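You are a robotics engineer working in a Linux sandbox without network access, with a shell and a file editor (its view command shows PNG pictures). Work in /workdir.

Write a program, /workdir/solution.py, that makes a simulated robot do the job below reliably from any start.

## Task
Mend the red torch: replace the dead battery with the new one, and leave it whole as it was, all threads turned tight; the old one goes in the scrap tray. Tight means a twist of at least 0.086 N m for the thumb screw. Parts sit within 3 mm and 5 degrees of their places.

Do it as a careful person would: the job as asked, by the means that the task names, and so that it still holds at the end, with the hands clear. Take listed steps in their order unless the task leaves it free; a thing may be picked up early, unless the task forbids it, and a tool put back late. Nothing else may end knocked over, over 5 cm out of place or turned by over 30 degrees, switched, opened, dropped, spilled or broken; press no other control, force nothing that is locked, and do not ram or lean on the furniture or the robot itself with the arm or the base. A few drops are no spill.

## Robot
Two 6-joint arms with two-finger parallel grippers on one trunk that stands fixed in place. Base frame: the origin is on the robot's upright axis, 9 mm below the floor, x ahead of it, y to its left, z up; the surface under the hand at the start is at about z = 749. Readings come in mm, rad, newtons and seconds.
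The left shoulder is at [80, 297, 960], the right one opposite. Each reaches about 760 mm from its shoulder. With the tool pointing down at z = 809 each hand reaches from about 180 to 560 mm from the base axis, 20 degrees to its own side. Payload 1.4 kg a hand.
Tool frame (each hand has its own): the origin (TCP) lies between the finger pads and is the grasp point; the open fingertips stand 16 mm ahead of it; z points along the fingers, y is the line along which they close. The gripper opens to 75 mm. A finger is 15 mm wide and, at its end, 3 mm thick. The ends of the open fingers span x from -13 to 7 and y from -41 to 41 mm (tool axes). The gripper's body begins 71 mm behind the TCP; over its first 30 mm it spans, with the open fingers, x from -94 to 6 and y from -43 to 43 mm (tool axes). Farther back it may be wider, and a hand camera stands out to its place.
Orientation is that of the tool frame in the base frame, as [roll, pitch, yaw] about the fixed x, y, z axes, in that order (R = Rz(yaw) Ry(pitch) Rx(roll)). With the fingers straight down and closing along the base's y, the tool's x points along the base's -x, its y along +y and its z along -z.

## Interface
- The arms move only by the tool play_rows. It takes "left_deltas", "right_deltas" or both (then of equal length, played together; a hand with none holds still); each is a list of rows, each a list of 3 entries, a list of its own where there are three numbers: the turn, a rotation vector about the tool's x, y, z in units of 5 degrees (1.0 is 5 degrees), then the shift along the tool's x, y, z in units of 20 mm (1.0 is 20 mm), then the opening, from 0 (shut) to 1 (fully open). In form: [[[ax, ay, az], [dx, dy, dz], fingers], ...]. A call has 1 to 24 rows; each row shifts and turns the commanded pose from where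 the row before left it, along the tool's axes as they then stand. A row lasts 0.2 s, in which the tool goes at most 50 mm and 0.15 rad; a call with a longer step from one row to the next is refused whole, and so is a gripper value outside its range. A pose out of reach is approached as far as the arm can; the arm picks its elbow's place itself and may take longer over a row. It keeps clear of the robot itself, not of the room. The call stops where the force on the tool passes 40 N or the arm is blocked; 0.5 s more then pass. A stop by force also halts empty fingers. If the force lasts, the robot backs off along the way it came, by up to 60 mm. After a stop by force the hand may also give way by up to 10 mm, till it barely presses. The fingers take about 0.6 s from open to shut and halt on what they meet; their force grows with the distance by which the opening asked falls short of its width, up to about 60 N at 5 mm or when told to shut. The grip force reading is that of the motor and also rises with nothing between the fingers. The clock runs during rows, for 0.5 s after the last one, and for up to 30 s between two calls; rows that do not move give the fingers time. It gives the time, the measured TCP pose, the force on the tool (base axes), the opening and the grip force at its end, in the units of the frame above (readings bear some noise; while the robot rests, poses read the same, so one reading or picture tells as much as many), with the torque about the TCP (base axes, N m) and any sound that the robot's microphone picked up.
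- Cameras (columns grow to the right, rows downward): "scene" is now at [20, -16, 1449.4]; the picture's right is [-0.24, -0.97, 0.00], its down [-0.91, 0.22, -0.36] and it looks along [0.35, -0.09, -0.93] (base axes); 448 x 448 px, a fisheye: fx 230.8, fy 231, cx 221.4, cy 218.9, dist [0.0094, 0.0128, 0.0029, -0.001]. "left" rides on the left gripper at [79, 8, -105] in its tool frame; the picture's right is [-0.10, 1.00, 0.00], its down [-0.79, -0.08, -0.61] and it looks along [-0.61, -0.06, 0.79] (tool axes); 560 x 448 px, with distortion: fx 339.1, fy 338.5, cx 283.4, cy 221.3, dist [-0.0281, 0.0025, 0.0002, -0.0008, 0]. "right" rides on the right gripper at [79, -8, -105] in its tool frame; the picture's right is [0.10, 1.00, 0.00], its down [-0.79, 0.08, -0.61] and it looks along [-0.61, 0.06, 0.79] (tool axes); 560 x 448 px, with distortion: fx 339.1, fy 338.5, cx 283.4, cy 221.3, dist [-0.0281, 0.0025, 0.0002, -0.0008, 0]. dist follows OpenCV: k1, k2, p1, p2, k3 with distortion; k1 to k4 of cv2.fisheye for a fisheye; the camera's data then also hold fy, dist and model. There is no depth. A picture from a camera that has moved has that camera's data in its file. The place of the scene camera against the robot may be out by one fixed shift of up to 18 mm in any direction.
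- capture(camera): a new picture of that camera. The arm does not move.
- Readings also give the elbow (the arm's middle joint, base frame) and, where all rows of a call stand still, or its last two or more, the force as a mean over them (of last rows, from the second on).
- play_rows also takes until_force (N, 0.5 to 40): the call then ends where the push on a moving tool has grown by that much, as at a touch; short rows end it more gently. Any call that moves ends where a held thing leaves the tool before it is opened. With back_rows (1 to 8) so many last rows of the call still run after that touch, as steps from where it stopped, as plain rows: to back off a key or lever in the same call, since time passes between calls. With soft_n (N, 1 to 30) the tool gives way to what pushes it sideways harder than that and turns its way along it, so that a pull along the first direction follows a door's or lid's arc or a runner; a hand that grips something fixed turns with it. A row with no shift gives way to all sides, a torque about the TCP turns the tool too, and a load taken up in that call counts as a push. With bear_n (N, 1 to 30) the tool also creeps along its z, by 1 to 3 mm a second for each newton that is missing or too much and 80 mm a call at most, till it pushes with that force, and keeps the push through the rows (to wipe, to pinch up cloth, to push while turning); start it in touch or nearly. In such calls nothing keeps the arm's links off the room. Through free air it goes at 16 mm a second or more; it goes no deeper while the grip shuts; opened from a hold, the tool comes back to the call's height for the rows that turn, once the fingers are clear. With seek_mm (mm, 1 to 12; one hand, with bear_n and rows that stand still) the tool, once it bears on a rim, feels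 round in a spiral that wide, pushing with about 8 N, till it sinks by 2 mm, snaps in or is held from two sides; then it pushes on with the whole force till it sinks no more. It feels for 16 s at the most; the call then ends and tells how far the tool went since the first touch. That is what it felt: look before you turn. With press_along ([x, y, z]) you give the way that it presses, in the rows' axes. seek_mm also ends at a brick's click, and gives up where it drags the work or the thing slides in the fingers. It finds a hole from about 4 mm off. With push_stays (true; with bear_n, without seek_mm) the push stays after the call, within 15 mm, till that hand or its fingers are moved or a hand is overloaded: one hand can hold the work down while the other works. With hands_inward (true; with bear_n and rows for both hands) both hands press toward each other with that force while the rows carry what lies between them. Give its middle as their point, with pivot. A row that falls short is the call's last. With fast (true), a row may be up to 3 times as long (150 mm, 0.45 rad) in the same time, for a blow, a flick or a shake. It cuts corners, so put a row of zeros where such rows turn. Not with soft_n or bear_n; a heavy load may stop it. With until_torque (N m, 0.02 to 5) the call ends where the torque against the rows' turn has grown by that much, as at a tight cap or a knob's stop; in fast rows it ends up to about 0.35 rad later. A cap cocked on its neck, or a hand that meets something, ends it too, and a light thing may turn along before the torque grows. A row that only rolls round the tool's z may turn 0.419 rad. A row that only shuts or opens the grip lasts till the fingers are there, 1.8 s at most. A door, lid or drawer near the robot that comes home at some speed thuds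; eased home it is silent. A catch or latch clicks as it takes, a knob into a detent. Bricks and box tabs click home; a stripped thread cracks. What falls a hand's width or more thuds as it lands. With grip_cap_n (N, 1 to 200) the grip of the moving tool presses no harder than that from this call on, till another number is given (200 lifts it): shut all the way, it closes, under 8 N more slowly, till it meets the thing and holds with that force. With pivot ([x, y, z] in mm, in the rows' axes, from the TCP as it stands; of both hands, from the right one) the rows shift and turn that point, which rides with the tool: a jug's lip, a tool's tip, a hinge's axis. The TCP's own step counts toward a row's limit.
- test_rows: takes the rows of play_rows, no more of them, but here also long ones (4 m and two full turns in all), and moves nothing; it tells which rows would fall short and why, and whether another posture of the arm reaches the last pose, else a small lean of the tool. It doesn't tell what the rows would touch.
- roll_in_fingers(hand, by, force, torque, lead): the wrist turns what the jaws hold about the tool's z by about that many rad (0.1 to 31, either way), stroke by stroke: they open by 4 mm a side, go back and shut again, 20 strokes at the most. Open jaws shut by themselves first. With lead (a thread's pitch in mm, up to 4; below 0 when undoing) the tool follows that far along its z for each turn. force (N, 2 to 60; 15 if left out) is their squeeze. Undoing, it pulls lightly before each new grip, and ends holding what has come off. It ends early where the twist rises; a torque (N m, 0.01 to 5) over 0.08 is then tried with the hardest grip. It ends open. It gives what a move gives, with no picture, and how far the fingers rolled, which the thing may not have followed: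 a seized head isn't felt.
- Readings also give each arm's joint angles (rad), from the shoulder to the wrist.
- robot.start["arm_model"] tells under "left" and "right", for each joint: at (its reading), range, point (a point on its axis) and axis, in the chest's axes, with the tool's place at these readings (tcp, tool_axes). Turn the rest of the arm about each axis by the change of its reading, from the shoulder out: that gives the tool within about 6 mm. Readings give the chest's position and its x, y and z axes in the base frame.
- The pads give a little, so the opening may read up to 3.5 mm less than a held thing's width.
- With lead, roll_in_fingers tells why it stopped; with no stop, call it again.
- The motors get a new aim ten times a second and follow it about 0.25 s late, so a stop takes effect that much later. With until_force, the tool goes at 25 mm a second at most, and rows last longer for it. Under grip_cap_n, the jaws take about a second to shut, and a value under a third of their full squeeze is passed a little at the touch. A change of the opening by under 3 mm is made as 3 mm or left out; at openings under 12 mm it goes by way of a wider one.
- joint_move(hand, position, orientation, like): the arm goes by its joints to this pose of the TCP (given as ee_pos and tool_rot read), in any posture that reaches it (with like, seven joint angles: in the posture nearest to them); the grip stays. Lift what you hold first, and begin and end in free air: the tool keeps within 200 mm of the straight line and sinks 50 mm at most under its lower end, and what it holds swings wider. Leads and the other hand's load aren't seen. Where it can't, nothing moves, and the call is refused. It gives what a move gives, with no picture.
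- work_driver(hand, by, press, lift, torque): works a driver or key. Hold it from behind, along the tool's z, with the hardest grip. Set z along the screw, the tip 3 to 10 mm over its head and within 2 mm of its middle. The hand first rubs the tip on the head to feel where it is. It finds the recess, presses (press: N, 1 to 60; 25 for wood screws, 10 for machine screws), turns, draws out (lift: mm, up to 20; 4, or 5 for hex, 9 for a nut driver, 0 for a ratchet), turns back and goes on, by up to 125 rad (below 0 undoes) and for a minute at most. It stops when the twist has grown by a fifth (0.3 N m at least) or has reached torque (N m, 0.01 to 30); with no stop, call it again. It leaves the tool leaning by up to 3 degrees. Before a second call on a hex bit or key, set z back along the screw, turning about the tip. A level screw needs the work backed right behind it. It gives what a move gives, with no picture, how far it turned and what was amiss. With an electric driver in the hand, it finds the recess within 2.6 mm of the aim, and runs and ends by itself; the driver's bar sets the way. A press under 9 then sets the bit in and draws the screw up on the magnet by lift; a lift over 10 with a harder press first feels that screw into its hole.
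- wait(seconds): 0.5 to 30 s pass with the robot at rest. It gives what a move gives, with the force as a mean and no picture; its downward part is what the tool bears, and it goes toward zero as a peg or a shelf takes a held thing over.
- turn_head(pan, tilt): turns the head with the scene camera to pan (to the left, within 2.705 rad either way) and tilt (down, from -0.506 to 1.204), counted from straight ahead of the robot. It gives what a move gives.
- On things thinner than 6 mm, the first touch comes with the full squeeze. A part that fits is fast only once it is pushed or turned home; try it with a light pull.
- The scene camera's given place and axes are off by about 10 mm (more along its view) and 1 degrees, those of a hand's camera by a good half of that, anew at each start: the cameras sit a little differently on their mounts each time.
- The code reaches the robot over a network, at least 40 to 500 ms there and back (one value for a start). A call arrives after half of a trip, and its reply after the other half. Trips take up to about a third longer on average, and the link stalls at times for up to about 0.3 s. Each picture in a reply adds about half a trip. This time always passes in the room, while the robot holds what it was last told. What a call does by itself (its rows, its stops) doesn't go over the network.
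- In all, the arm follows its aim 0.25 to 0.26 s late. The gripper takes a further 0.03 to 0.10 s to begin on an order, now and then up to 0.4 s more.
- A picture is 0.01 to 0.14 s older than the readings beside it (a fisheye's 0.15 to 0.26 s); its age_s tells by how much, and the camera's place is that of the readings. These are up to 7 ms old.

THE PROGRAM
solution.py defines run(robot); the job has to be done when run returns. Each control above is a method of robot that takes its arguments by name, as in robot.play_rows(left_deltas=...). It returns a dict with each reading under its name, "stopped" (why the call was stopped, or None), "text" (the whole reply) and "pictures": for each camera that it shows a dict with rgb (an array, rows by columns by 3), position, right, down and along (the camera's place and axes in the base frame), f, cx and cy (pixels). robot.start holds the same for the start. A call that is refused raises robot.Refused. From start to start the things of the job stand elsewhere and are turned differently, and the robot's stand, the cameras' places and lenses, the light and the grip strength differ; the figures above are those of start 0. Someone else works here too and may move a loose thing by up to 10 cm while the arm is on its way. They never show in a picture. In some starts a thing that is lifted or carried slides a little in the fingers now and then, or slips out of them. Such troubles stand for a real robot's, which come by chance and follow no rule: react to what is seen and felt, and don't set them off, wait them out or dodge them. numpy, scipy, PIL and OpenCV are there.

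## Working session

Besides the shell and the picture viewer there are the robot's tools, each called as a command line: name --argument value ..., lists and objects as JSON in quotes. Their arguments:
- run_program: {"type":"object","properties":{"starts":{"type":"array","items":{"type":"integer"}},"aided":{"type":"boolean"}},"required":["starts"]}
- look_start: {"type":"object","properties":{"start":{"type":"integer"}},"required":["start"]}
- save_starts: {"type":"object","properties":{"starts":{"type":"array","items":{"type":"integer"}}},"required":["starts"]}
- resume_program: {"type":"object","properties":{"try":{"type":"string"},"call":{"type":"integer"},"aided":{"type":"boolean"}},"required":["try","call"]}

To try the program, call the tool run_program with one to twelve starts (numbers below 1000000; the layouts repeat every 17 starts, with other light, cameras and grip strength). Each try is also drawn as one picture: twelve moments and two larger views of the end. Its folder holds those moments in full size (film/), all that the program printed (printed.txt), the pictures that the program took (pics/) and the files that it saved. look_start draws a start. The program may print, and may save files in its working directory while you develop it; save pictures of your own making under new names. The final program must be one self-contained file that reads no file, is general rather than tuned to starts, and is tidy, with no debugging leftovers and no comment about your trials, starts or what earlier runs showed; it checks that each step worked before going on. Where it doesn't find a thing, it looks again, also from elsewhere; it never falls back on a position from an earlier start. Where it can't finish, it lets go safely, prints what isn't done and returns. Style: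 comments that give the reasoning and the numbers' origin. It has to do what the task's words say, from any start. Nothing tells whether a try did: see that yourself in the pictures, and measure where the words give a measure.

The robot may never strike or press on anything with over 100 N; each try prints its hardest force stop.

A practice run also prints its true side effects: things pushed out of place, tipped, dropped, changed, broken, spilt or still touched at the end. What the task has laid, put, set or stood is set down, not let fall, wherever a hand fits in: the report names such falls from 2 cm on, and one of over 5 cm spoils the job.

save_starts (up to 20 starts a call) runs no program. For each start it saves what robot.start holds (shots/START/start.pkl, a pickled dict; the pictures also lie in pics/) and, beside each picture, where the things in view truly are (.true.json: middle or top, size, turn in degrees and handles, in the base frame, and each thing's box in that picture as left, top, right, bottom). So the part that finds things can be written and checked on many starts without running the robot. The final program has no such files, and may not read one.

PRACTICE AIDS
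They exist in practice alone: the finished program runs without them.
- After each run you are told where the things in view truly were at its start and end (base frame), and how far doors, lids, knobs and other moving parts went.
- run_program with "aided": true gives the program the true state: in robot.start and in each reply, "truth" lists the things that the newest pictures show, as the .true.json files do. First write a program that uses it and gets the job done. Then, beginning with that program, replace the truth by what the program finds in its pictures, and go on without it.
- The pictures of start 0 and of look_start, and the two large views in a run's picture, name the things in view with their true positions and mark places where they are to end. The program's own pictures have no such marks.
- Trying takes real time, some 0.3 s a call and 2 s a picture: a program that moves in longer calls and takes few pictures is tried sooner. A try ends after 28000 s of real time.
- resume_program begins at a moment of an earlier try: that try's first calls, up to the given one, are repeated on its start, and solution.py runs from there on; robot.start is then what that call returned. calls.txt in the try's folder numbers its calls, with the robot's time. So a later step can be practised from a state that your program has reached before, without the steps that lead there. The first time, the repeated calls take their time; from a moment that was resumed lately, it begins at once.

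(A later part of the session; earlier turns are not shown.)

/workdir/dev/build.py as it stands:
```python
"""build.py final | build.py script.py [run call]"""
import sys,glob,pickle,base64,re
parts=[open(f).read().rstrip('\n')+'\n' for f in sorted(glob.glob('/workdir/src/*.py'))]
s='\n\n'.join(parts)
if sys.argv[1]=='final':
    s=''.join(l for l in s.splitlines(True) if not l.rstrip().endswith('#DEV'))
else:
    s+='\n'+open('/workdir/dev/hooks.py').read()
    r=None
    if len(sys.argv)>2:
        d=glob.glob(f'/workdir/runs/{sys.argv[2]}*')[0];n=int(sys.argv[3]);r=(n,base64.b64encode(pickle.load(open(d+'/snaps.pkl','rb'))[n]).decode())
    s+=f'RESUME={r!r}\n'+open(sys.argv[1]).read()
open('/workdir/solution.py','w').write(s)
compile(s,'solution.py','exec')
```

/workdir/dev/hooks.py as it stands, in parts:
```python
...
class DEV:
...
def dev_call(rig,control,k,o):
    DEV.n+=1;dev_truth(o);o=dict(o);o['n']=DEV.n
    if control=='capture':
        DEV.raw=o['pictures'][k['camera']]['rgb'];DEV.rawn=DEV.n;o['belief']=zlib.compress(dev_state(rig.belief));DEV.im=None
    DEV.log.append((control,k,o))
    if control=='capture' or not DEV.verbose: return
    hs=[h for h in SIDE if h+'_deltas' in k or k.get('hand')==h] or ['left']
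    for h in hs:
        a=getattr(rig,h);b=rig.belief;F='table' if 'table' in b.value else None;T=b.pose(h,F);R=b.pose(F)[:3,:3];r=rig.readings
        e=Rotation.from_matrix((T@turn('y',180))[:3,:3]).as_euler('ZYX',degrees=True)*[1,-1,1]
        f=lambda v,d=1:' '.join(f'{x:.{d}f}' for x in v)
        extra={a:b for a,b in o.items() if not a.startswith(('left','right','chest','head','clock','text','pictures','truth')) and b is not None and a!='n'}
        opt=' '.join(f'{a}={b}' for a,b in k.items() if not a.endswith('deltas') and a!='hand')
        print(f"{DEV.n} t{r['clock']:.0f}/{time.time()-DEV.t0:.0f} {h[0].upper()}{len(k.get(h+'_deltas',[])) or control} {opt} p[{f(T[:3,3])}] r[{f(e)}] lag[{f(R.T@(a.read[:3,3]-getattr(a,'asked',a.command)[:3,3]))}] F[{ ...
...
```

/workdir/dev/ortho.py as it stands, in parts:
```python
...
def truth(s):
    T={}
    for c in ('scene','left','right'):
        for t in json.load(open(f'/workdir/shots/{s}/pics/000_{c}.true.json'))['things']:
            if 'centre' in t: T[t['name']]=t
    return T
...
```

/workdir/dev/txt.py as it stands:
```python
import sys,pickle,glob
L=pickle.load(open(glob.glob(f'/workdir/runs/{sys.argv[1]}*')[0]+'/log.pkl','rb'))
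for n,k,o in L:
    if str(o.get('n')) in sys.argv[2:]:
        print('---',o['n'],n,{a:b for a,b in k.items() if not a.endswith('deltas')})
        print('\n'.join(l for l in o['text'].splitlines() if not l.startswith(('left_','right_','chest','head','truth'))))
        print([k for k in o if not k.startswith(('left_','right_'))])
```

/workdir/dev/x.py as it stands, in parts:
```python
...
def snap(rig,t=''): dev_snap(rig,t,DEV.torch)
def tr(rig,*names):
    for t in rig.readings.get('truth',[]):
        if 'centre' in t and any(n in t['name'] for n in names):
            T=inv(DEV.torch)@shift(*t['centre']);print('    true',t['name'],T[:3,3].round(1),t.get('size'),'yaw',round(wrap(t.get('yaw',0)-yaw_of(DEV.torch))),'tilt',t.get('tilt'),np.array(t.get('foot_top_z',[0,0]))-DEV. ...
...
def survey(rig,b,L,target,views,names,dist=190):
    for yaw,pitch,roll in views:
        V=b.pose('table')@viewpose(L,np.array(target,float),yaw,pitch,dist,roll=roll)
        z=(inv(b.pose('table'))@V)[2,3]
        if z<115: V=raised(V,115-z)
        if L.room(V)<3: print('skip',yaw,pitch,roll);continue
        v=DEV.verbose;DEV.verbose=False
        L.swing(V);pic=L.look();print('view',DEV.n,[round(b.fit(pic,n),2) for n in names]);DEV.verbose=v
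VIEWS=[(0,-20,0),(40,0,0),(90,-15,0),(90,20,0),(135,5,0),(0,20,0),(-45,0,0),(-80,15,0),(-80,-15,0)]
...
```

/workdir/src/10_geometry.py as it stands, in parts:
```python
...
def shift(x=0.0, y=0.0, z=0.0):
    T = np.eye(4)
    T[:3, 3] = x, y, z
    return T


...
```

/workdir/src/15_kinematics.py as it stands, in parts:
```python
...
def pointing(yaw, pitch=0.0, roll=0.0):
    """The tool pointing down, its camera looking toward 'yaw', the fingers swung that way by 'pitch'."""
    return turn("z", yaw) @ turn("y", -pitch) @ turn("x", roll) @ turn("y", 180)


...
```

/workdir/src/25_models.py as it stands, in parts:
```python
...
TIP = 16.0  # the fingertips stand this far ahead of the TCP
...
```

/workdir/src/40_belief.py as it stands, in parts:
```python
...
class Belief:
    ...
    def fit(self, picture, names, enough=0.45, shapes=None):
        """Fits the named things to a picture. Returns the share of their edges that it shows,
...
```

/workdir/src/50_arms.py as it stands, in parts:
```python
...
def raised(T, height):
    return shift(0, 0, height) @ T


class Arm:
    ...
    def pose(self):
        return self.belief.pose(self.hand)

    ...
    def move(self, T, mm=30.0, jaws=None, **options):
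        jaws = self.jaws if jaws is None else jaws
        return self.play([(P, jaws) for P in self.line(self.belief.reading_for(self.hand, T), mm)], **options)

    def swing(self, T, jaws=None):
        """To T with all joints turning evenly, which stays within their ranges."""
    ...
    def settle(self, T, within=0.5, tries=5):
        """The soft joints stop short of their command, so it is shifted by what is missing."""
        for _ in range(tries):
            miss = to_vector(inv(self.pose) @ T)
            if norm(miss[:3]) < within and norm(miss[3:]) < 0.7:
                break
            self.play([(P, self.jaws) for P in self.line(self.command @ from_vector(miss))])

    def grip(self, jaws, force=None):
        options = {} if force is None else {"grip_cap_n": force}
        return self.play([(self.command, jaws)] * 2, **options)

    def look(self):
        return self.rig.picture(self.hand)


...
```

resume_program --try "runs/015_start0" --call 148 --aided true

```text
start 0: the program crashed; ended at 392 s after 71 calls; force stops 1, the hardest at 44 N; side effects: wt case was pushed out of place; picture: runs/016_start0/film.png
truly, at the start (base frame, mm): new battery middle [600.0, -52.0, 764.0], turned -117.0 degrees; case cover middle [442.0, 164.0, 809.0], turned -51.0 degrees; grip clip middle [456.0, 222.0, 793.0], turned -51.0 degrees; thumb screw middle [366.0, 234.0, 808.0], turned -51.0 degrees; scrap tray top [459.0, -76.0, 753.0], turned -51.0 degrees; torch body middle [442.0, 164.0, 786.0], turned -51.0 degrees; scrap tray middle [459.0, -76.0, 762.0], turned -51.0 degrees; leaflet middle [694.0, 335.0, 882.0], turned -57.0 degrees; brown mailer right lid wing middle [196.0, 575.0, 751.0], turned to 0.0 degrees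 (shut 90.0, open 0.0)
truly, at the end (base frame, mm): new battery middle [600.0, -52.0, 764.0], turned -117.0 degrees; side lamp middle [323.0, 319.0, 754.0], turned -52.0 degrees; case cover middle [283.0, 109.0, 769.0], turned -49.0 degrees; battery keeper middle [257.0, 294.0, 799.0], turned -65.0 degrees; grip clip middle [294.0, 169.0, 760.0], turned -50.0 degrees; thumb screw middle [297.0, 70.0, 772.0], turned 5.0 degrees; dead battery middle [283.0, 255.0, 786.0], turned -65.0 degrees; scrap tray top [459.0, -76.0, 753.0], turned -51.0 degrees; leaflet middle [694.0, 335.0, 882.0], turned -57.0 degrees; scrap tray middle [459.0, -76.0, 762.0], turned -51.0 degrees; torch body middle [310.0, 232.0, 795.0], turned -65.0 degrees
truly, parts that move: brown mailer right lid wing turns from 90 (shut) to 0 (open) degrees: 0 at the start, 0 to 0 on the way, 0 at the end; brown mailer back wall turns from 90 (shut) to 0 (open) degrees: -0 at the start, -0 to -0 on the way, -0 at the end; brown mailer lid turns from 90 (shut) to 0 (open) degrees: -0 at the start, -0 to -0 on the way, -0 at the end; brown mailer tuck flap turns from 90 (shut) to 0 (open) degrees: -0 at the start, -0 to -0 on the way, -0 at the end; brown mailer front wall turns from 90 (shut) to 0 (open) degrees: 0 at the start, 0 to 0 on the way, 0 at the end; brown mailer right inner wall turns from 90 (shut) to 0 (open) degrees: -0 at the start, -0 to -0 on the way, -0 at the end; brown mailer right back ear turns from 90 (shut) to 0 (open) degrees: 0 at the start, 0 to 0 on the way, 0 at the end
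 [ 0. 30.]
    true battery keeper [-217.5  -47.5   50. ] [36.0, 22.0, 10.0] yaw -14 tilt 26 [38. 62.]
    true dead battery [-170.8  -51.8   37. ] [94.0, 44.0, 30.0] yaw -14 tilt 26 [ 8. 66.]
    true torch body [-135.9  -45.3   46. ] [228.0, 107.0, 72.0] yaw -14 tilt 26 [-23. 115.]
213 t385/106 L5  p[-1.5 143.6 135.3] r[0.0 2.6 1.2] lag[8.5 3.8 9.5] F[9 7 2] M[-0.11 -0.00 -0.02] o0.0 g45.9 {'stops so far': '1, the hardest at 44 N'}
215 t387/108 L3  p[1.8 146.5 65.0] r[-0.1 3.2 1.6] lag[11.8 6.6 14.3] F[5 6 1] M[0.00 0.06 -0.03] o0.0 g46.1 {'stops so far': '1, the hardest at 44 N'}
216 t389/109 L5  p[1.3 145.9 44.7] r[-0.1 2.8 1.3] lag[11.4 6.0 10.9] F[-8 -7 0] M[0.01 -0.02 -0.06] o0.0 g45.9 {'stops so far': '1, the hardest at 44 N'}
217 t390/109 L2  p[0.7 146.7 43.9] r[0.0 2.7 1.3] lag[10.7 6.8 10.1] F[0 0 -0] M[-0.02 -0.05 -0.01] o62.2 g0.2 {'stops so far': '1, the hardest at 44 N'}
218 t392/110 L2  p[-2.9 145.1 90.1] r[0.1 2.2 0.8] lag[7.2 5.2 4.3] F[-1 -2 -2] M[0.03 -0.05 -0.00] o62.2 g0.1 {'stops so far': '1, the hardest at 44 N'}
    true new battery [267.3   1.4  15. ] [94.0, 44.0, 30.0] yaw -66 tilt 0 [ 0. 30.]
    true battery keeper [-217.5  -47.5   50. ] [36.0, 22.0, 10.0] yaw -14 tilt 26 [38. 62.]
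    true dead battery [-170.8  -51.8   37. ] [94.0, 44.0, 30.0] yaw -14 tilt 26 [ 8. 66.]
== SNAP 219 end
Traceback (most recent call last):
  File "solution.py", line 894, in run
    main(rig,rig.belief,rig.left,rig.right)
    ~~~~^^^^^^^^^^^^^^^^^^^^^^^^^^^^^^^^^^^
  File "solution.py", line 931, in main
    L.move(raised(P,90));L.look();L.move(raised(P,15));L.move(raised(P,-2),4);L.grip(w);L.move(raised(P,50));L.look();tr(rig,name);L.move(raised(P,110),jaws=75)
                                                                                                                                   ~~~~~~^^^^^^^^^^^^^^^^^^^^^^^
  File "solution.py", line 760, in move
    return self.play([(P, jaws) for P in self.line(self.belief.reading_for(self.hand, T), mm)], **options)
           ~~~~~~~~~^^^^^^^^^^^^^^^^^^^^^^^^^^^^^^^^^^^^^^^^^^^^^^^^^^^^^^^^^^^^^^^^^^^^^^^^^^^^^^^^^^^^^^
  File "solution.py", line 732, in play
    raise Trouble(f"the way is beyond the {self.hand} arm's joints")
<run_path>.Trouble: the way is beyond the left arm's joints
```

```bash
cd /workdir; head -52 runs/016_start0/printed.txt | cut -c1-190; python3 dev/pics.py 016
```

```text
149 t302/34 R9  p[204.2 -205.3 197.6] r[89.7 19.1 -0.1] lag[4.2 -5.3 -2.4] F[0 6 -1] M[0.06 -0.07 -0.11] o75.0 g0.1 
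150 t303/35 L2  p[-77.4 -0.8 121.1] r[-0.2 -0.2 -0.9] lag[0.0 -1.8 -0.7] F[1 1 1] M[0.03 0.01 -0.05] o75.0 g0.1 
   fit l 0.87 z0.5 left 0.87/337 [-0.1 -0.   0.   0.1 -0.1 -0. ]
   fit l 0.83 z0.9 body 0.81/212 [-0.4 -0.4 -0.1  0.   0.1 -0.5]; cradle 0.84/229 [ 0.  -0.6 -0.1 -0.   0.  -0.2]
152 t305/37 L3  p[9.8 2.5 123.9] r[-0.2 -0.0 -0.5] lag[-0.4 1.5 2.2] F[-7 -2 -2] M[-0.03 -0.04 -0.07] o51.2 g0.1 
   fit l 0.82 z1.0 body 0.76/249 [-0.3  0.1 -0.6  0.1  0.1  0. ]; cradle 0.96/106 [-0.3  0.1 -0.6 -0.1  0.1  0.1]
154 t308/38 L6  p[10.5 1.8 73.9] r[-0.3 0.1 -0.5] lag[0.3 1.6 2.3] F[-1 1 0] M[-0.06 0.04 0.02] o51.2 g0.0 
155 t309/39 L1  p[9.9 0.7 71.6] r[-0.3 0.1 -0.5] lag[0.0 2.1 2.3] F[5 2 1] M[-0.06 0.06 0.00] o51.2 g0.0 
156 t311/41 L2 grip_cap_n=30 p[9.6 0.5 70.4] r[-0.5 -0.1 -0.7] lag[-0.3 1.8 1.1] F[1 1 1] M[-0.02 0.03 0.01] o33.6 g28.1 
== SNAP 157 lamp gripped
158 t314/45 L11  p[9.3 -0.7 96.3] r[-0.4 -0.5 -0.8] lag[-0.9 0.6 -2.9] F[1 1 -1] M[0.03 0.00 -0.02] o33.6 g28.9 
159 t315/46 L1  p[9.5 0.2 124.6] r[-0.4 -0.5 -0.8] lag[-0.7 -0.6 -2.0] F[-0 0 -3] M[-0.02 -0.04 0.01] o33.6 g28.0 
    true side lamp [  3.7  -0.  112. ] [53.0, 34.0, 9.0] yaw -2 tilt 0 [107. 117.]
    true torch body [ 2.8 14.8 37. ] [228.0, 107.0, 72.0] yaw 0 tilt 0 [ 1. 73.]
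161 t317/49 L7  p[-192.8 20.4 106.5] r[0.3 -0.1 -0.1] lag[-2.8 0.4 -2.5] F[3 3 -0] M[-0.03 0.05 0.05] o33.6 g27.9 
163 t319/51 L3  p[-192.3 19.0 35.7] r[0.3 0.0 0.2] lag[-2.3 -0.9 1.7] F[-3 -3 1] M[-0.03 0.04 0.02] o33.6 g28.1 
164 t321/52 L5  p[-190.2 20.6 19.1] r[0.2 -0.1 0.1] lag[-0.2 0.6 2.2] F[-1 0 1] M[-0.01 0.07 -0.01] o33.6 g28.2 
165 t322/53 L2  p[-190.5 20.5 18.7] r[0.3 0.0 0.2] lag[-0.5 0.5 1.8] F[0 0 -0] M[-0.03 -0.01 -0.00] o50.4 g0.2 
166 t323/54 L2  p[-192.1 19.0 67.8] r[0.3 -0.4 -0.2] lag[-2.1 -1.0 -1.3] F[-1 -0 -3] M[0.02 -0.02 0.01] o50.4 g0.1 
    true side lamp [-195.3   19.6    5. ] [53.0, 34.0, 9.0] yaw -1 tilt 0 [0. 9.]
168 t325/55 L3  p[-190.2 19.4 127.8] r[0.2 -0.3 -0.2] lag[-0.2 -0.6 -1.2] F[-0 0 -1] M[0.02 -0.03 -0.02] o75.0 g0.0 
== SNAP 168 lamp parked
169 t327/56 L4  p[-65.3 -0.2 123.3] r[-0.2 -0.2 -0.5] lag[1.5 -1.5 0.6] F[0 -1 -0] M[0.02 -0.00 0.05] o40.2 g0.1 
   fit l 0.80 z1.3 body 0.71/222 [-0.9  0.5  0.2  0.   0.   0.1]; cradle 0.93/193 [-0.8  0.5  0.1 -0.   0.   0.1]
171 t329/57 L6  p[-66.4 0.5 74.9] r[-0.3 0.1 -0.2] lag[0.8 -0.4 2.2] F[0 -1 0] M[0.00 0.04 0.00] o37.2 g0.1 
172 t330/58 L1  p[-67.8 0.2 71.7] r[-0.5 -0.0 -0.9] lag[-0.1 -0.8 1.2] F[-5 -4 0] M[0.06 0.01 0.09] o37.2 g0.1 
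173 t331/58 L1  p[-67.2 1.0 72.9] r[-0.4 -0.2 -0.4] lag[-0.3 -0.6 1.5] F[-0 0 -0] M[0.00 -0.03 -0.01] o37.2 g0.0 
174 t333/60 L2 grip_cap_n=30 p[-67.1 1.0 72.5] r[-0.4 -0.3 -0.7] lag[-0.2 -0.6 1.1] F[-0 -0 1] M[0.06 -0.02 -0.00] o21.2 g28.8 
== SNAP 175 keeper gripped
176 t336/64 L10  p[-74.2 -3.5 90.7] r[-0.3 -2.1 -1.9] lag[-7.5 -5.3 -10.7] F[1 0 -5] M[-0.05 0.17 0.02] o21.2 g28.4 
177 t337/65 L1  p[-70.7 -1.4 118.6] r[-0.3 -1.8 -1.6] lag[-3.7 -2.8 -9.2] F[4 2 -5] M[0.01 0.14 0.01] o21.2 g28.3 
    true battery keeper [-79.3  -2.4 105. ] [36.0, 22.0, 10.0] yaw 0 tilt 6 [ 98. 113.]
    true torch body [-4.7 11.9 76. ] [228.0, 107.0, 72.0] yaw 0 tilt 6 [ 27. 124.]
179 t339/68 L5  p[-191.5 -42.7 106.1] r[0.2 -0.6 -0.7] lag[-1.5 -2.7 -2.9] F[2 1 -4] M[0.01 0.03 -0.05] o21.2 g28.5 
181 t340/72 L3  p[-197.0 -41.3 61.6] r[0.1 -2.0 -0.3] lag[-7.3 -1.5 27.8] F[-2 -4 29] M[0.05 -0.18 -0.09] o21.2 g28.9 
182 t342/75 L5  p[-208.4 -48.9 63.4] r[0.2 -5.5 -1.4] lag[-19.1 -9.4 46.7] F[-2 -2 2] M[0.07 -0.01 0.00] o21.2 g28.9 {'stopped': 'stopped in row 5 (left hand): the force on the tool passed i
183 t344/76 L2  p[-207.8 -48.3 62.2] r[0.1 -5.6 -1.4] lag[0.6 0.6 -1.2] F[-1 -1 2] M[-0.03 0.08 0.00] o38.0 g0.1 {'stops so far': '1, the hardest at 44 N'}
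184 t344/78 L1  p[-194.2 -41.5 65.0] r[0.1 -1.0 -0.1] lag[-4.2 -1.5 -4.1] F[-5 -3 2] M[-0.01 0.06 -0.05] o38.2 g0.4 {'stops so far': '1, the hardest at 44 N'}
    true battery keeper [-213.2  -40.6   49. ] [36.0, 22.0, 10.0] yaw -9 tilt 14 [39. 59.]
186 t346/80 L3  p[-186.2 -37.4 124.2] r[0.0 2.1 1.4] lag[4.0 2.7 -4.7] F[1 0 -2] M[0.09 -0.01 0.01] o75.0 g0.1 {'stops so far': '1, the hardest at 44 N'}
== SNAP 186 keeper parked
view 188 [0.27]
view 190 [0.29]
view 192 [0.1]
view 194 [0.14]
view 196 [0.29]
view 198 [0.27]
view 200 [0.23]
view 202 [0.25]
203 t371/98 L11  p[-22.3 4.7 115.3] r[-0.7 2.7 0.8] lag[8.7 4.0 6.9] F[-6 -3 -1] M[0.07 -0.04 -0.00] o62.0 g0.1 {'stops so far': '1, the hardest at 44 N'}
   fit l 0.30 NO z1.3 body 0.00/271 [-0.4  0.8  0.2  0.   0.1  0.1]; cradle 0.96/131 [-0.4  0.8  0.2  0.   0.1  0.1]
205 t374/100 L6  p[-19.3 7.3 64.1] r[-0.6 2.8 0.9] lag[11.7 7.1 5.7] F[-1 -0 2] M[0.00 0.02 0.03] o62.0 g0.1 {'stops so far': '1, the hardest at 44 N'}
['151l', '153l', '157l', '160l', '162l', '167l', '170l', '175l', '178l', '180l', '185l', '188l', '190l', '192l', '194l', '196l', '198l', '200l', '202l', '204l', '209l', '212l', '214l', '219l']
```

```bash
cd /workdir && python3 dev/txt.py 016 182; python3 dev/pics.py 016 170 175 178 180 -s 2.4 -c 2 --crop 130 160 410 400 -g 0.65
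```

```text
--- 182 play_rows {}
clock: 342.1
left joints allow a turn about the tool's z of: [1.396, -2.967]
stops so far: 1, the hardest at 44 N
stopped in row 5 (left hand): the force on the tool passed its limit at 44 N (the readings are from after the stop); the commanded pose is now the measured one
['stopped', 'text', 'clock', "left joints allow a turn about the tool's z of", 'chest position', 'chest axes', 'head pan, tilt', 'stops so far', 'stopped in row 5 (left hand)', 'truth', 'pictures', 'n']
```

View /workdir/dev/m.png

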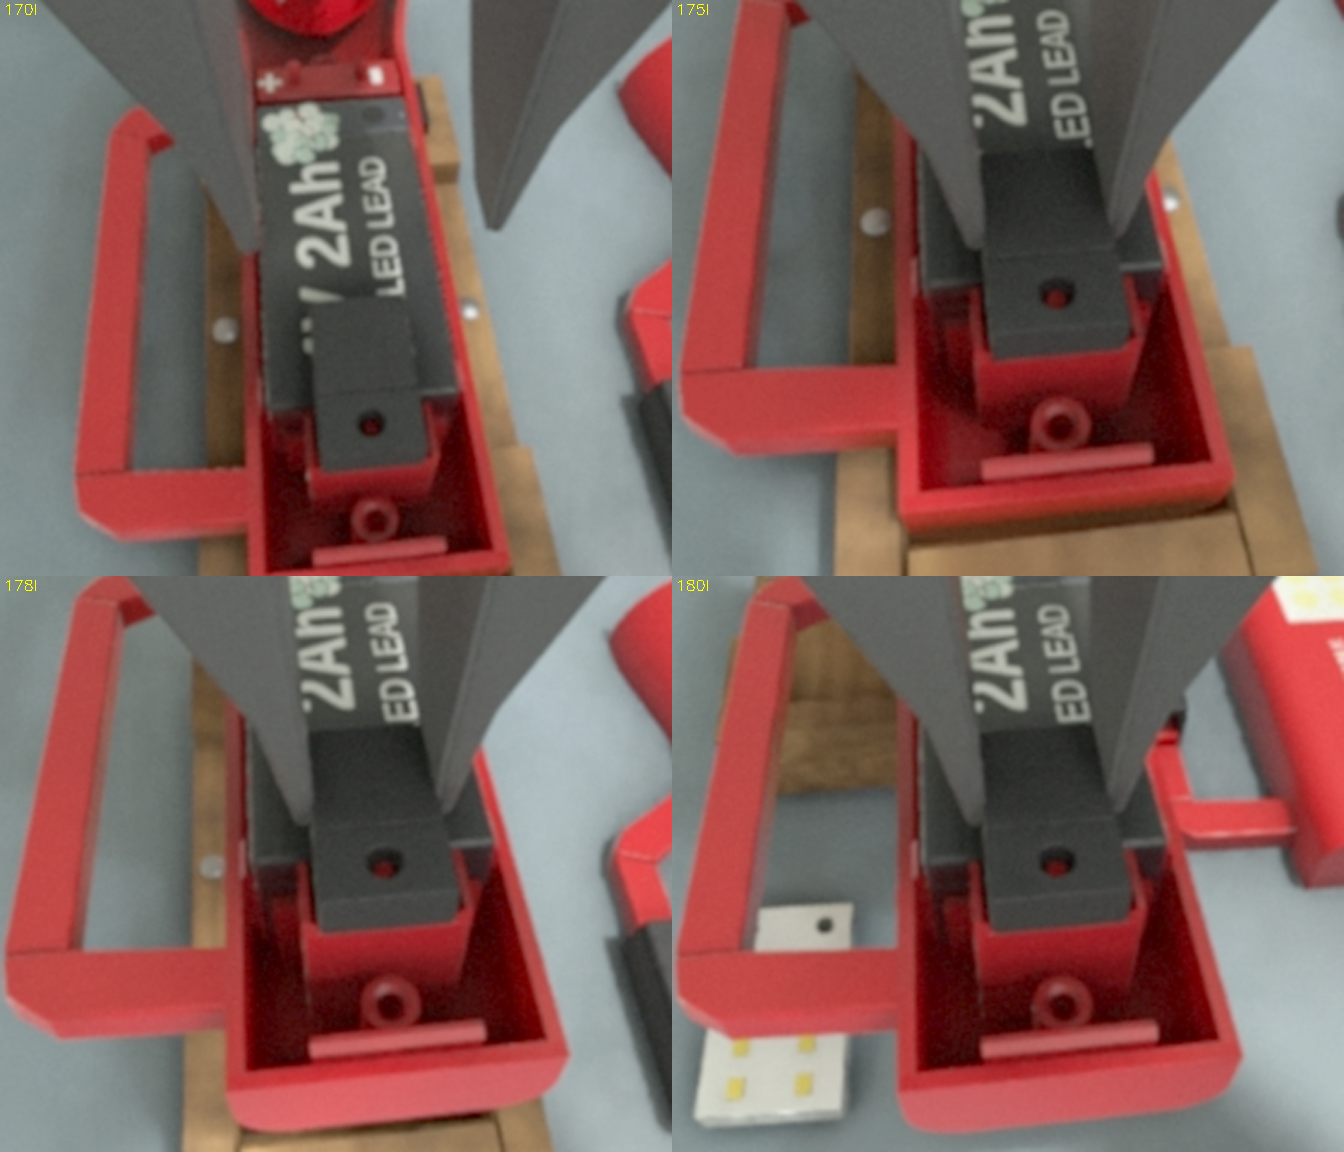

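```bash
cd /workdir && sed -i "s/'text','pictures','truth'))/'text','pictures','truth','stopped in','stops so'))/" dev/hooks.py && cat dev/x0.py > dev/x.py; cat >> dev/x.py <<'E'
def main(rig,b,L,R):
    survey(rig,b,L,[-30,0,50],VIEWS[1:],[['cradle','body']],175)
    C=lambda h,p=0: b.pose('body')@shift(-74,0,13+h)@pointing(0,p)@shift(-5.8,0,-TIP)
    L.swing(C(50),36);pic=L.look();b.fit(pic,['body','cradle']);snap(rig,'over keeper')
    L.move(C(4),10);L.settle(C(4),1,2);L.move(C(-16),5,jaws=27)
    L.grip(0,200);L.look();snap(rig,'gripped')
    for p in range(2,22,2):
        r=L.move(C(-16,p))
        if p%4==0 or r.get('heard'): L.look();tr(rig,'keeper','body','dead')
        if r.get('heard') or r['stopped']: break
    L.move(C(0,0),4);L.look();tr(rig,'keeper','body','dead');snap(rig,'rocked')
    for h in (4,8,12,16): L.move(C(h));L.look();tr(rig,'keeper','body')
E
python3 dev/build.py dev/x.py 016 168
```

```text
(no output)
```

resume_program --try "runs/016_start0" --call 168 --aided true

```text
start 0: the program ran to its end; ended at 367 s after 37 calls; force stops 0; side effects: wt keeper is still touched; picture: runs/017_start0/film.png
truly, at the start (base frame, mm): new battery middle [600.0, -52.0, 764.0], turned -117.0 degrees; case cover middle [442.0, 164.0, 809.0], turned -51.0 degrees; grip clip middle [456.0, 222.0, 793.0], turned -51.0 degrees; thumb screw middle [366.0, 234.0, 808.0], turned -51.0 degrees; scrap tray top [459.0, -76.0, 753.0], turned -51.0 degrees; torch body middle [442.0, 164.0, 786.0], turned -51.0 degrees; scrap tray middle [459.0, -76.0, 762.0], turned -51.0 degrees; leaflet middle [694.0, 335.0, 882.0], turned -57.0 degrees; brown mailer right lid wing middle [196.0, 575.0, 751.0], turned to 0.0 degrees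 (shut 90.0, open 0.0)
truly, at the end (base frame, mm): new battery middle [600.0, -52.0, 764.0], turned -117.0 degrees; side lamp middle [323.0, 319.0, 754.0], turned -52.0 degrees; case cover middle [287.0, 112.0, 769.0], turned -51.0 degrees; battery keeper middle [381.0, 214.0, 823.0], turned -51.0 degrees; grip clip middle [302.0, 169.0, 760.0], turned -51.0 degrees; thumb screw middle [302.0, 72.0, 772.0], turned 5.0 degrees; dead battery middle [412.0, 179.0, 787.0], turned -51.0 degrees; scrap tray top [459.0, -76.0, 753.0], turned -51.0 degrees; torch body middle [444.0, 163.0, 786.0], turned -51.0 degrees; scrap tray middle [459.0, -76.0, 762.0], turned -51.0 degrees; leaflet middle [694.0, 335.0, 882.0], turned -57.0 degrees; brown mailer right lid wing middle [196.0, 575.0, 751.0], turned to 0.0 degrees (shut 90.0, open 0.0)
truly, parts that move: brown mailer right lid wing turns from 90 (shut) to 0 (open) degrees: 0 at the start, 0 to 0 on the way, 0 at the end; brown mailer back wall turns from 90 (shut) to 0 (open) degrees: -0 at the start, -0 to -0 on the way, -0 at the end; brown mailer lid turns from 90 (shut) to 0 (open) degrees: -0 at the start, -0 to -0 on the way, -0 at the end; brown mailer tuck flap turns from 90 (shut) to 0 (open) degrees: -0 at the start, -0 to -0 on the way, -0 at the end; brown mailer front wall turns from 90 (shut) to 0 (open) degrees: 0 at the start, 0 to 0 on the way, 0 at the end; brown mailer right inner wall turns from 90 (shut) to 0 (open) degrees: -0 at the start, -0 to -0 on the way, -0 at the end; brown mailer right wall top turns from 90 (shut) to 0 (open) degrees: -0 at the start, -0 to -0 on the way, -0 at the end; brown mailer right outer wall turns from 90 (shut) to 0 (open) degrees: -0 at the start, -0 to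 -0 on the way, -0 at the end
1 
188 t354/40 L1  p[-67.2 -0.2 70.6] r[-0.5 -0.4 -0.7] lag[-2.4 -0.6 1.5] F[-4 -2 1] M[-0.00 0.03 -0.02] o36.0 g0.0 
189 t355/40 L1  p[-64.3 0.9 72.1] r[-0.5 0.1 -0.8] lag[-0.5 -0.7 1.3] F[2 2 -1] M[-0.05 0.04 -0.04] o36.0 g0.1 
190 t356/41 L4  p[-64.6 0.7 66.8] r[-0.4 0.1 -0.3] lag[1.3 -0.0 14.5] F[1 1 9] M[-0.16 0.04 -0.10] o27.4 g0.0 
191 t358/43 L2 grip_cap_n=200 p[-64.8 1.0 66.9] r[-0.3 0.1 -0.3] lag[1.1 0.1 14.6] F[1 0 8] M[-0.04 0.06 0.00] o20.8 g60.1 
== SNAP 192 gripped
193 t359/46 L1  p[-65.3 1.1 67.3] r[-0.4 2.0 -0.0] lag[1.1 0.3 14.8] F[6 1 7] M[-0.17 0.58 0.09] o20.8 g59.5 
194 t360/47 L1  p[-66.1 1.2 67.4] r[-0.3 3.8 0.0] lag[0.9 0.4 14.7] F[-0 -2 8] M[-0.06 0.33 0.03] o20.8 g60.4 {'heard': 'pop'}
    true battery keeper [-74.6   0.3  59. ] [36.0, 22.0, 10.0] yaw 0 tilt 2 [53. 65.]
    true dead battery [-30.5   0.6  38. ] [94.0, 44.0, 30.0] yaw 0 tilt 0 [23. 53.]
    true torch body [ 2.  15.4 37. ] [228.0, 107.0, 72.0] yaw 0 tilt 0 [ 1. 73.]
196 t362/51 L4  p[-65.6 0.6 69.5] r[-0.4 0.4 -0.9] lag[0.4 -0.4 1.2] F[-7 -3 1] M[-0.05 -0.03 0.05] o20.8 g60.0 
    true battery keeper [-75.4   0.9  61. ] [36.0, 22.0, 10.0] yaw 0 tilt 2 [55. 67.]
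    true dead battery [-30.5   0.6  38. ] [94.0, 44.0, 30.0] yaw 0 tilt 0 [23. 53.]
    true torch body [ 2.  15.4 37. ] [228.0, 107.0, 72.0] yaw 0 tilt 0 [ 1. 73.]
== SNAP 197 rocked
198 t363/53 L1  p[-65.4 0.6 71.6] r[-0.4 0.3 -0.9] lag[0.6 -0.4 -0.7] F[-1 -1 -1] M[-0.02 0.01 0.00] o20.8 g59.8 
    true battery keeper [-75.4   0.9  63. ] [36.0, 22.0, 10.0] yaw 0 tilt 2 [57. 69.]
    true torch body [ 2.  15.4 37. ] [228.0, 107.0, 72.0] yaw 0 tilt 0 [ 1. 73.]
200 t364/55 L1  p[-66.3 0.6 74.0] r[-0.3 0.2 -1.1] lag[-0.3 -0.4 -2.4] F[-0 0 -0] M[-0.03 -0.04 -0.02] o20.8 g60.2 
    true battery keeper [-76.    0.1  65. ] [36.0, 22.0, 10.0] yaw 0 tilt 2 [59. 71.]
    true torch body [ 2.  15.4 37. ] [228.0, 107.0, 72.0] yaw 0 tilt 0 [ 1. 73.]
202 t366/57 L1  p[-67.3 -1.0 78.3] r[-0.4 -0.2 -1.3] lag[-1.3 -2.0 -2.1] F[0 1 0] M[-0.04 0.00 -0.02] o20.8 g60.0 
    true battery keeper [-78.   -0.8  70. ] [36.0, 22.0, 10.0] yaw 0 tilt 3 [64. 76.]
    true torch body [ 2.  15.4 37. ] [228.0, 107.0, 72.0] yaw 0 tilt 0 [ 1. 73.]
204 t367/59 L1  p[-67.4 0.0 82.4] r[-0.3 -0.3 -1.2] lag[-1.4 -1.1 -2.0] F[0 -1 -3] M[0.00 -0.08 0.06] o20.8 g59.9 
    true battery keeper [-77.2  -1.4  74. ] [36.0, 22.0, 10.0] yaw 0 tilt 3 [67. 80.]
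    true torch body [ 2.  15.4 37. ] [228.0, 107.0, 72.0] yaw 0 tilt 0 [ 1. 73.]
== SNAP 205 end
```

```bash
cd /workdir; head -40 runs/017_start0/printed.txt | cut -c1-190
```

```text
view 170 [0.92]
view 172 [0.86]
view 174 [0.69]
view 176 [0.8]
view 178 [0.93]
view 180 [0.82]
view 182 [0.31]
view 184 [0.84]
185 t350/37 L11  p[-66.8 1.2 119.2] r[-0.5 -0.1 -0.5] lag[-0.3 -0.6 0.3] F[-5 -3 -1] M[-0.03 -0.02 -0.07] o36.0 g0.0 
   fit l 0.82 z1.3 body 0.74/215 [-0.5  0.7 -0.   0.1 -0.   0.1]; cradle 0.92/187 [-0.4  0.8 -0.   0.1 -0.   0. ]
== SNAP 186 over keeper
187 t353/39 L5  p[-67.3 1.8 75.8] r[-0.2 0.3 -0.4] lag[-1.2 0.7 3.4] F[0 -1 2] M[-0.00 0.04 0.04] o36.0 g0.1 
188 t354/40 L1  p[-67.2 -0.2 70.6] r[-0.5 -0.4 -0.7] lag[-2.4 -0.6 1.5] F[-4 -2 1] M[-0.00 0.03 -0.02] o36.0 g0.0 
189 t355/40 L1  p[-64.3 0.9 72.1] r[-0.5 0.1 -0.8] lag[-0.5 -0.7 1.3] F[2 2 -1] M[-0.05 0.04 -0.04] o36.0 g0.1 
190 t356/41 L4  p[-64.6 0.7 66.8] r[-0.4 0.1 -0.3] lag[1.3 -0.0 14.5] F[1 1 9] M[-0.16 0.04 -0.10] o27.4 g0.0 
191 t358/43 L2 grip_cap_n=200 p[-64.8 1.0 66.9] r[-0.3 0.1 -0.3] lag[1.1 0.1 14.6] F[1 0 8] M[-0.04 0.06 0.00] o20.8 g60.1 
== SNAP 192 gripped
193 t359/46 L1  p[-65.3 1.1 67.3] r[-0.4 2.0 -0.0] lag[1.1 0.3 14.8] F[6 1 7] M[-0.17 0.58 0.09] o20.8 g59.5 
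194 t360/47 L1  p[-66.1 1.2 67.4] r[-0.3 3.8 0.0] lag[0.9 0.4 14.7] F[-0 -2 8] M[-0.06 0.33 0.03] o20.8 g60.4 {'heard': 'pop'}
    true battery keeper [-74.6   0.3  59. ] [36.0, 22.0, 10.0] yaw 0 tilt 2 [53. 65.]
    true dead battery [-30.5   0.6  38. ] [94.0, 44.0, 30.0] yaw 0 tilt 0 [23. 53.]
    true torch body [ 2.  15.4 37. ] [228.0, 107.0, 72.0] yaw 0 tilt 0 [ 1. 73.]
196 t362/51 L4  p[-65.6 0.6 69.5] r[-0.4 0.4 -0.9] lag[0.4 -0.4 1.2] F[-7 -3 1] M[-0.05 -0.03 0.05] o20.8 g60.0 
    true battery keeper [-75.4   0.9  61. ] [36.0, 22.0, 10.0] yaw 0 tilt 2 [55. 67.]
    true dead battery [-30.5   0.6  38. ] [94.0, 44.0, 30.0] yaw 0 tilt 0 [23. 53.]
    true torch body [ 2.  15.4 37. ] [228.0, 107.0, 72.0] yaw 0 tilt 0 [ 1. 73.]
== SNAP 197 rocked
198 t363/53 L1  p[-65.4 0.6 71.6] r[-0.4 0.3 -0.9] lag[0.6 -0.4 -0.7] F[-1 -1 -1] M[-0.02 0.01 0.00] o20.8 g59.8 
    true battery keeper [-75.4   0.9  63. ] [36.0, 22.0, 10.0] yaw 0 tilt 2 [57. 69.]
    true torch body [ 2.  15.4 37. ] [228.0, 107.0, 72.0] yaw 0 tilt 0 [ 1. 73.]
200 t364/55 L1  p[-66.3 0.6 74.0] r[-0.3 0.2 -1.1] lag[-0.3 -0.4 -2.4] F[-0 0 -0] M[-0.03 -0.04 -0.02] o20.8 g60.2 
    true battery keeper [-76.    0.1  65. ] [36.0, 22.0, 10.0] yaw 0 tilt 2 [59. 71.]
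    true torch body [ 2.  15.4 37. ] [228.0, 107.0, 72.0] yaw 0 tilt 0 [ 1. 73.]
202 t366/57 L1  p[-67.3 -1.0 78.3] r[-0.4 -0.2 -1.3] lag[-1.3 -2.0 -2.1] F[0 1 0] M[-0.04 0.00 -0.02] o20.8 g60.0 
    true battery keeper [-78.   -0.8  70. ] [36.0, 22.0, 10.0] yaw 0 tilt 3 [64. 76.]
    true torch body [ 2.  15.4 37. ] [228.0, 107.0, 72.0] yaw 0 tilt 0 [ 1. 73.]
204 t367/59 L1  p[-67.4 0.0 82.4] r[-0.3 -0.3 -1.2] lag[-1.4 -1.1 -2.0] F[0 -1 -3] M[0.00 -0.08 0.06] o20.8 g59.9 
    true battery keeper [-77.2  -1.4  74. ] [36.0, 22.0, 10.0] yaw 0 tilt 3 [67. 80.]
    true torch body [ 2.  15.4 37. ] [228.0, 107.0, 72.0] yaw 0 tilt 0 [ 1. 73.]
== SNAP 205 end
```

```bash
cd /workdir && cat dev/x0.py > dev/x.py; cat >> dev/x.py <<'E'
def main(rig,b,L,R):
    L.move(raised(L.pose,30));L.look()
    P=b.pose('table')@shift(-190,-40,0)@pointing(0)@shift(0,0,-TIP)
    L.move(raised(P,90));L.look();L.move(raised(P,15));L.move(raised(P,-3),4);L.grip(38);L.move(raised(P,50));L.look();tr(rig,'keeper');L.move(raised(P,110),jaws=75)
    snap(rig,'keeper parked')
    C=lambda h: b.pose('body')@shift(-33,0,2+h)@pointing(0)@shift(0,0,-TIP)
    L.swing(C(50),60);pic=L.look();b.fit(pic,['body','cradle'])
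    L.move(C(0),10);L.settle(C(0),1,2);L.grip(0,40);L.look();snap(rig,'battery gripped')
    for h in (6,12,18,24):
        L.move(C(h),3);L.look();tr(rig,'dead','body')
        if DEV.truth['torch body']['centre'][2]>788: return
    L.move(C(65));L.look();snap(rig,'battery out')
    P=b.pose('table')@shift(-70,140,19)@pointing(0)@shift(0,0,-TIP)
    L.move(raised(P,90));L.look();L.move(raised(P,15));L.move(raised(P,-2),4);L.grip(60);L.move(raised(P,50));L.look();tr(rig,'dead');L.move(raised(P,90),jaws=75)
    survey(rig,b,L,[-30,0,40],VIEWS[1:],[['cradle','body']],175);snap(rig,'empty')
    survey(rig,b,L,[-190,-10,0],[(0,0,0),(60,0,0),(120,0,0),(-60,0,0)],[['block']],150)
E
python3 dev/build.py dev/x.py 017 205
```

```text
(no output)
```

resume_program --try "runs/017_start0" --call 205 --aided true

```text
start 0: the program ran to its end; ended at 392 s after 23 calls; force stops 0; side effects: wt dead is still touched; picture: runs/018_start0/film.png
truly, at the start (base frame, mm): new battery middle [600.0, -52.0, 764.0], turned -117.0 degrees; case cover middle [442.0, 164.0, 809.0], turned -51.0 degrees; grip clip middle [456.0, 222.0, 793.0], turned -51.0 degrees; thumb screw middle [366.0, 234.0, 808.0], turned -51.0 degrees; scrap tray top [459.0, -76.0, 753.0], turned -51.0 degrees; torch body middle [442.0, 164.0, 786.0], turned -51.0 degrees; scrap tray middle [459.0, -76.0, 762.0], turned -51.0 degrees; leaflet middle [694.0, 335.0, 882.0], turned -57.0 degrees; brown mailer right lid wing middle [196.0, 575.0, 751.0], turned to 0.0 degrees (shut 90.0, open 0.0)
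truly, at the end (base frame, mm): new battery middle [600.0, -52.0, 764.0], turned -117.0 degrees; side lamp middle [323.0, 319.0, 754.0], turned -52.0 degrees; case cover middle [287.0, 112.0, 769.0], turned -51.0 degrees; battery keeper middle [275.0, 282.0, 755.0], turned -50.0 degrees; grip clip middle [302.0, 169.0, 760.0], turned -51.0 degrees; thumb screw middle [302.0, 72.0, 772.0], turned 5.0 degrees; dead battery middle [409.0, 180.0, 795.0], turned -51.0 degrees; scrap tray top [459.0, -76.0, 753.0], turned -51.0 degrees; torch body middle [441.0, 164.0, 793.0], turned -51.0 degrees; scrap tray middle [459.0, -76.0, 762.0], turned -51.0 degrees; leaflet middle [694.0, 335.0, 882.0], turned -57.0 degrees; brown mailer right back ear middle [137.0, 517.0, 751.0], turned to 0.0 degrees (shut 90.0, open 0.0)
truly, parts that move: brown mailer right lid wing turns from 90 (shut) to 0 (open) degrees: 0 at the start, 0 to 0 on the way, 0 at the end; brown mailer back wall turns from 90 (shut) to 0 (open) degrees: -0 at the start, -0 to -0 on the way, -0 at the end; brown mailer lid turns from 90 (shut) to 0 (open) degrees: -0 at the start, -0 to -0 on the way, -0 at the end; brown mailer tuck flap turns from 90 (shut) to 0 (open) degrees: -0 at the start, -0 to -0 on the way, -0 at the end; brown mailer front wall turns from 90 (shut) to 0 (open) degrees: 0 at the start, 0 to 0 on the way, 0 at the end; brown mailer right back ear turns from 90 (shut) to 0 (open) degrees: 0 at the start, 0 to 0 on the way, 0 at the end
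206 t368/32 L1  p[-67.7 -0.0 112.3] r[-0.2 -0.4 -1.5] lag[-0.3 -0.1 -0.1] F[0 -0 -3] M[-0.01 0.01 0.04] o20.8 g60.0 
208 t370/35 L5  p[-188.1 -40.4 104.1] r[0.2 -0.3 -0.5] lag[1.9 -0.4 -1.9] F[5 2 0] M[0.00 0.04 0.02] o20.8 g60.2 
210 t372/37 L3  p[-188.3 -41.4 31.7] r[0.1 0.1 0.1] lag[1.7 -1.5 0.8] F[2 3 -1] M[-0.07 0.01 -0.06] o20.8 g59.8 
211 t374/39 L5  p[-189.4 -39.7 15.5] r[0.2 0.0 0.1] lag[0.6 0.3 2.5] F[2 -0 2] M[-0.02 -0.01 0.06] o21.0 g59.8 
212 t375/40 L2  p[-188.2 -35.3 16.1] r[0.1 0.3 1.2] lag[1.8 4.7 3.1] F[1 0 2] M[-0.00 0.08 0.03] o38.0 g0.0 
213 t376/41 L2  p[-194.0 -38.9 65.9] r[0.2 -0.5 0.4] lag[-4.0 1.1 -0.2] F[2 -0 -3] M[0.07 -0.03 0.08] o38.0 g0.1 
    true battery keeper [-196.8  -41.     6. ] [36.0, 22.0, 10.0] yaw 1 tilt 0 [ 0. 11.]
215 t378/42 L3  p[-192.8 -38.6 126.1] r[0.2 -0.8 0.1] lag[-2.9 1.4 0.1] F[-1 -1 -2] M[0.08 0.02 0.01] o75.0 g0.1 
== SNAP 215 keeper parked
216 t380/43 L5  p[-31.7 2.3 109.3] r[-0.5 0.2 -0.4] lag[-0.9 1.1 1.9] F[-7 -4 0] M[0.05 -0.07 0.01] o60.0 g0.2 
   fit l 0.86 z1.6 body 0.82/282 [-0.9  0.1 -0.  -0.1  0.1  0. ]; cradle 0.97/127 [-0.9  0.1  0.  -0.1  0.1  0. ]
218 t382/44 L6  p[-31.7 1.5 59.1] r[-0.4 0.1 -0.4] lag[-0.6 0.9 1.6] F[-5 -3 1] M[-0.03 0.01 0.06] o60.0 g0.0 
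219 t383/45 L1  p[-30.7 -0.6 55.9] r[-0.4 -0.2 -0.8] lag[-0.4 -0.3 0.1] F[-5 -3 1] M[-0.03 -0.02 -0.08] o60.0 g0.0 
220 t384/46 L1  p[-31.3 0.9 56.0] r[-0.3 -0.1 -0.8] lag[-0.8 0.1 -1.3] F[-4 -3 -1] M[-0.01 0.01 0.01] o60.0 g0.1 
221 t386/47 L2 grip_cap_n=40 p[-31.1 0.9 56.1] r[-0.3 -0.1 -0.8] lag[-0.5 0.1 -1.2] F[0 -0 -0] M[0.00 0.04 -0.02] o43.6 g36.7 
== SNAP 222 battery gripped
223 t388/50 L3  p[-31.9 -0.0 56.6] r[-0.4 -0.3 -1.0] lag[-1.0 -0.7 -6.9] F[-6 -3 -3] M[0.03 -0.01 -0.01] o43.6 g36.6 
    true dead battery [-30.5   0.6  38. ] [94.0, 44.0, 30.0] yaw 0 tilt 0 [23. 53.]
    true torch body [ 1.4 14.6 37. ] [228.0, 107.0, 72.0] yaw 0 tilt 0 [ 1. 73.]
225 t390/52 L3  p[-34.0 -0.6 58.6] r[-0.3 -0.8 -1.2] lag[-3.1 -1.3 -10.9] F[1 0 -4] M[0.03 0.08 0.00] o43.6 g36.3 
    true dead battery [-33.2  -1.1  40. ] [94.0, 44.0, 30.0] yaw 0 tilt 1 [25. 56.]
    true torch body [-0.6 13.7 38. ] [228.0, 107.0, 72.0] yaw 0 tilt 1 [ 1. 76.]
227 t391/54 L3  p[-33.5 -1.1 64.5] r[-0.4 -0.9 -1.4] lag[-2.6 -1.9 -11.0] F[-2 -1 -4] M[0.04 0.06 -0.02] o43.6 g36.7 
    true dead battery [-33.2  -1.1  46. ] [94.0, 44.0, 30.0] yaw 0 tilt 1 [30. 62.]
    true torch body [-0.6 13.7 44. ] [228.0, 107.0, 72.0] yaw 0 tilt 1 [ 6. 82.]
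== SNAP 228 end
```

```bash
cd /workdir; head -20 runs/018_start0/printed.txt | cut -c1-190; python3 dev/pics.py 018
```

```text
206 t368/32 L1  p[-67.7 -0.0 112.3] r[-0.2 -0.4 -1.5] lag[-0.3 -0.1 -0.1] F[0 -0 -3] M[-0.01 0.01 0.04] o20.8 g60.0 
208 t370/35 L5  p[-188.1 -40.4 104.1] r[0.2 -0.3 -0.5] lag[1.9 -0.4 -1.9] F[5 2 0] M[0.00 0.04 0.02] o20.8 g60.2 
210 t372/37 L3  p[-188.3 -41.4 31.7] r[0.1 0.1 0.1] lag[1.7 -1.5 0.8] F[2 3 -1] M[-0.07 0.01 -0.06] o20.8 g59.8 
211 t374/39 L5  p[-189.4 -39.7 15.5] r[0.2 0.0 0.1] lag[0.6 0.3 2.5] F[2 -0 2] M[-0.02 -0.01 0.06] o21.0 g59.8 
212 t375/40 L2  p[-188.2 -35.3 16.1] r[0.1 0.3 1.2] lag[1.8 4.7 3.1] F[1 0 2] M[-0.00 0.08 0.03] o38.0 g0.0 
213 t376/41 L2  p[-194.0 -38.9 65.9] r[0.2 -0.5 0.4] lag[-4.0 1.1 -0.2] F[2 -0 -3] M[0.07 -0.03 0.08] o38.0 g0.1 
    true battery keeper [-196.8  -41.     6. ] [36.0, 22.0, 10.0] yaw 1 tilt 0 [ 0. 11.]
215 t378/42 L3  p[-192.8 -38.6 126.1] r[0.2 -0.8 0.1] lag[-2.9 1.4 0.1] F[-1 -1 -2] M[0.08 0.02 0.01] o75.0 g0.1 
== SNAP 215 keeper parked
216 t380/43 L5  p[-31.7 2.3 109.3] r[-0.5 0.2 -0.4] lag[-0.9 1.1 1.9] F[-7 -4 0] M[0.05 -0.07 0.01] o60.0 g0.2 
   fit l 0.86 z1.6 body 0.82/282 [-0.9  0.1 -0.  -0.1  0.1  0. ]; cradle 0.97/127 [-0.9  0.1  0.  -0.1  0.1  0. ]
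218 t382/44 L6  p[-31.7 1.5 59.1] r[-0.4 0.1 -0.4] lag[-0.6 0.9 1.6] F[-5 -3 1] M[-0.03 0.01 0.06] o60.0 g0.0 
219 t383/45 L1  p[-30.7 -0.6 55.9] r[-0.4 -0.2 -0.8] lag[-0.4 -0.3 0.1] F[-5 -3 1] M[-0.03 -0.02 -0.08] o60.0 g0.0 
220 t384/46 L1  p[-31.3 0.9 56.0] r[-0.3 -0.1 -0.8] lag[-0.8 0.1 -1.3] F[-4 -3 -1] M[-0.01 0.01 0.01] o60.0 g0.1 
221 t386/47 L2 grip_cap_n=40 p[-31.1 0.9 56.1] r[-0.3 -0.1 -0.8] lag[-0.5 0.1 -1.2] F[0 -0 -0] M[0.00 0.04 -0.02] o43.6 g36.7 
== SNAP 222 battery gripped
223 t388/50 L3  p[-31.9 -0.0 56.6] r[-0.4 -0.3 -1.0] lag[-1.0 -0.7 -6.9] F[-6 -3 -3] M[0.03 -0.01 -0.01] o43.6 g36.6 
    true dead battery [-30.5   0.6  38. ] [94.0, 44.0, 30.0] yaw 0 tilt 0 [23. 53.]
    true torch body [ 1.4 14.6 37. ] [228.0, 107.0, 72.0] yaw 0 tilt 0 [ 1. 73.]
225 t390/52 L3  p[-34.0 -0.6 58.6] r[-0.3 -0.8 -1.2] lag[-3.1 -1.3 -10.9] F[1 0 -4] M[0.03 0.08 0.00] o43.6 g36.3 
['207l', '209l', '214l', '217l', '222l', '224l', '226l', '228l']
```

```bash
cd /workdir && python3 dev/pics.py 017 172 184 -s 3.4 -c 1 --crop 70 220 490 420 -g 0.6
```

```text
(no output)
```

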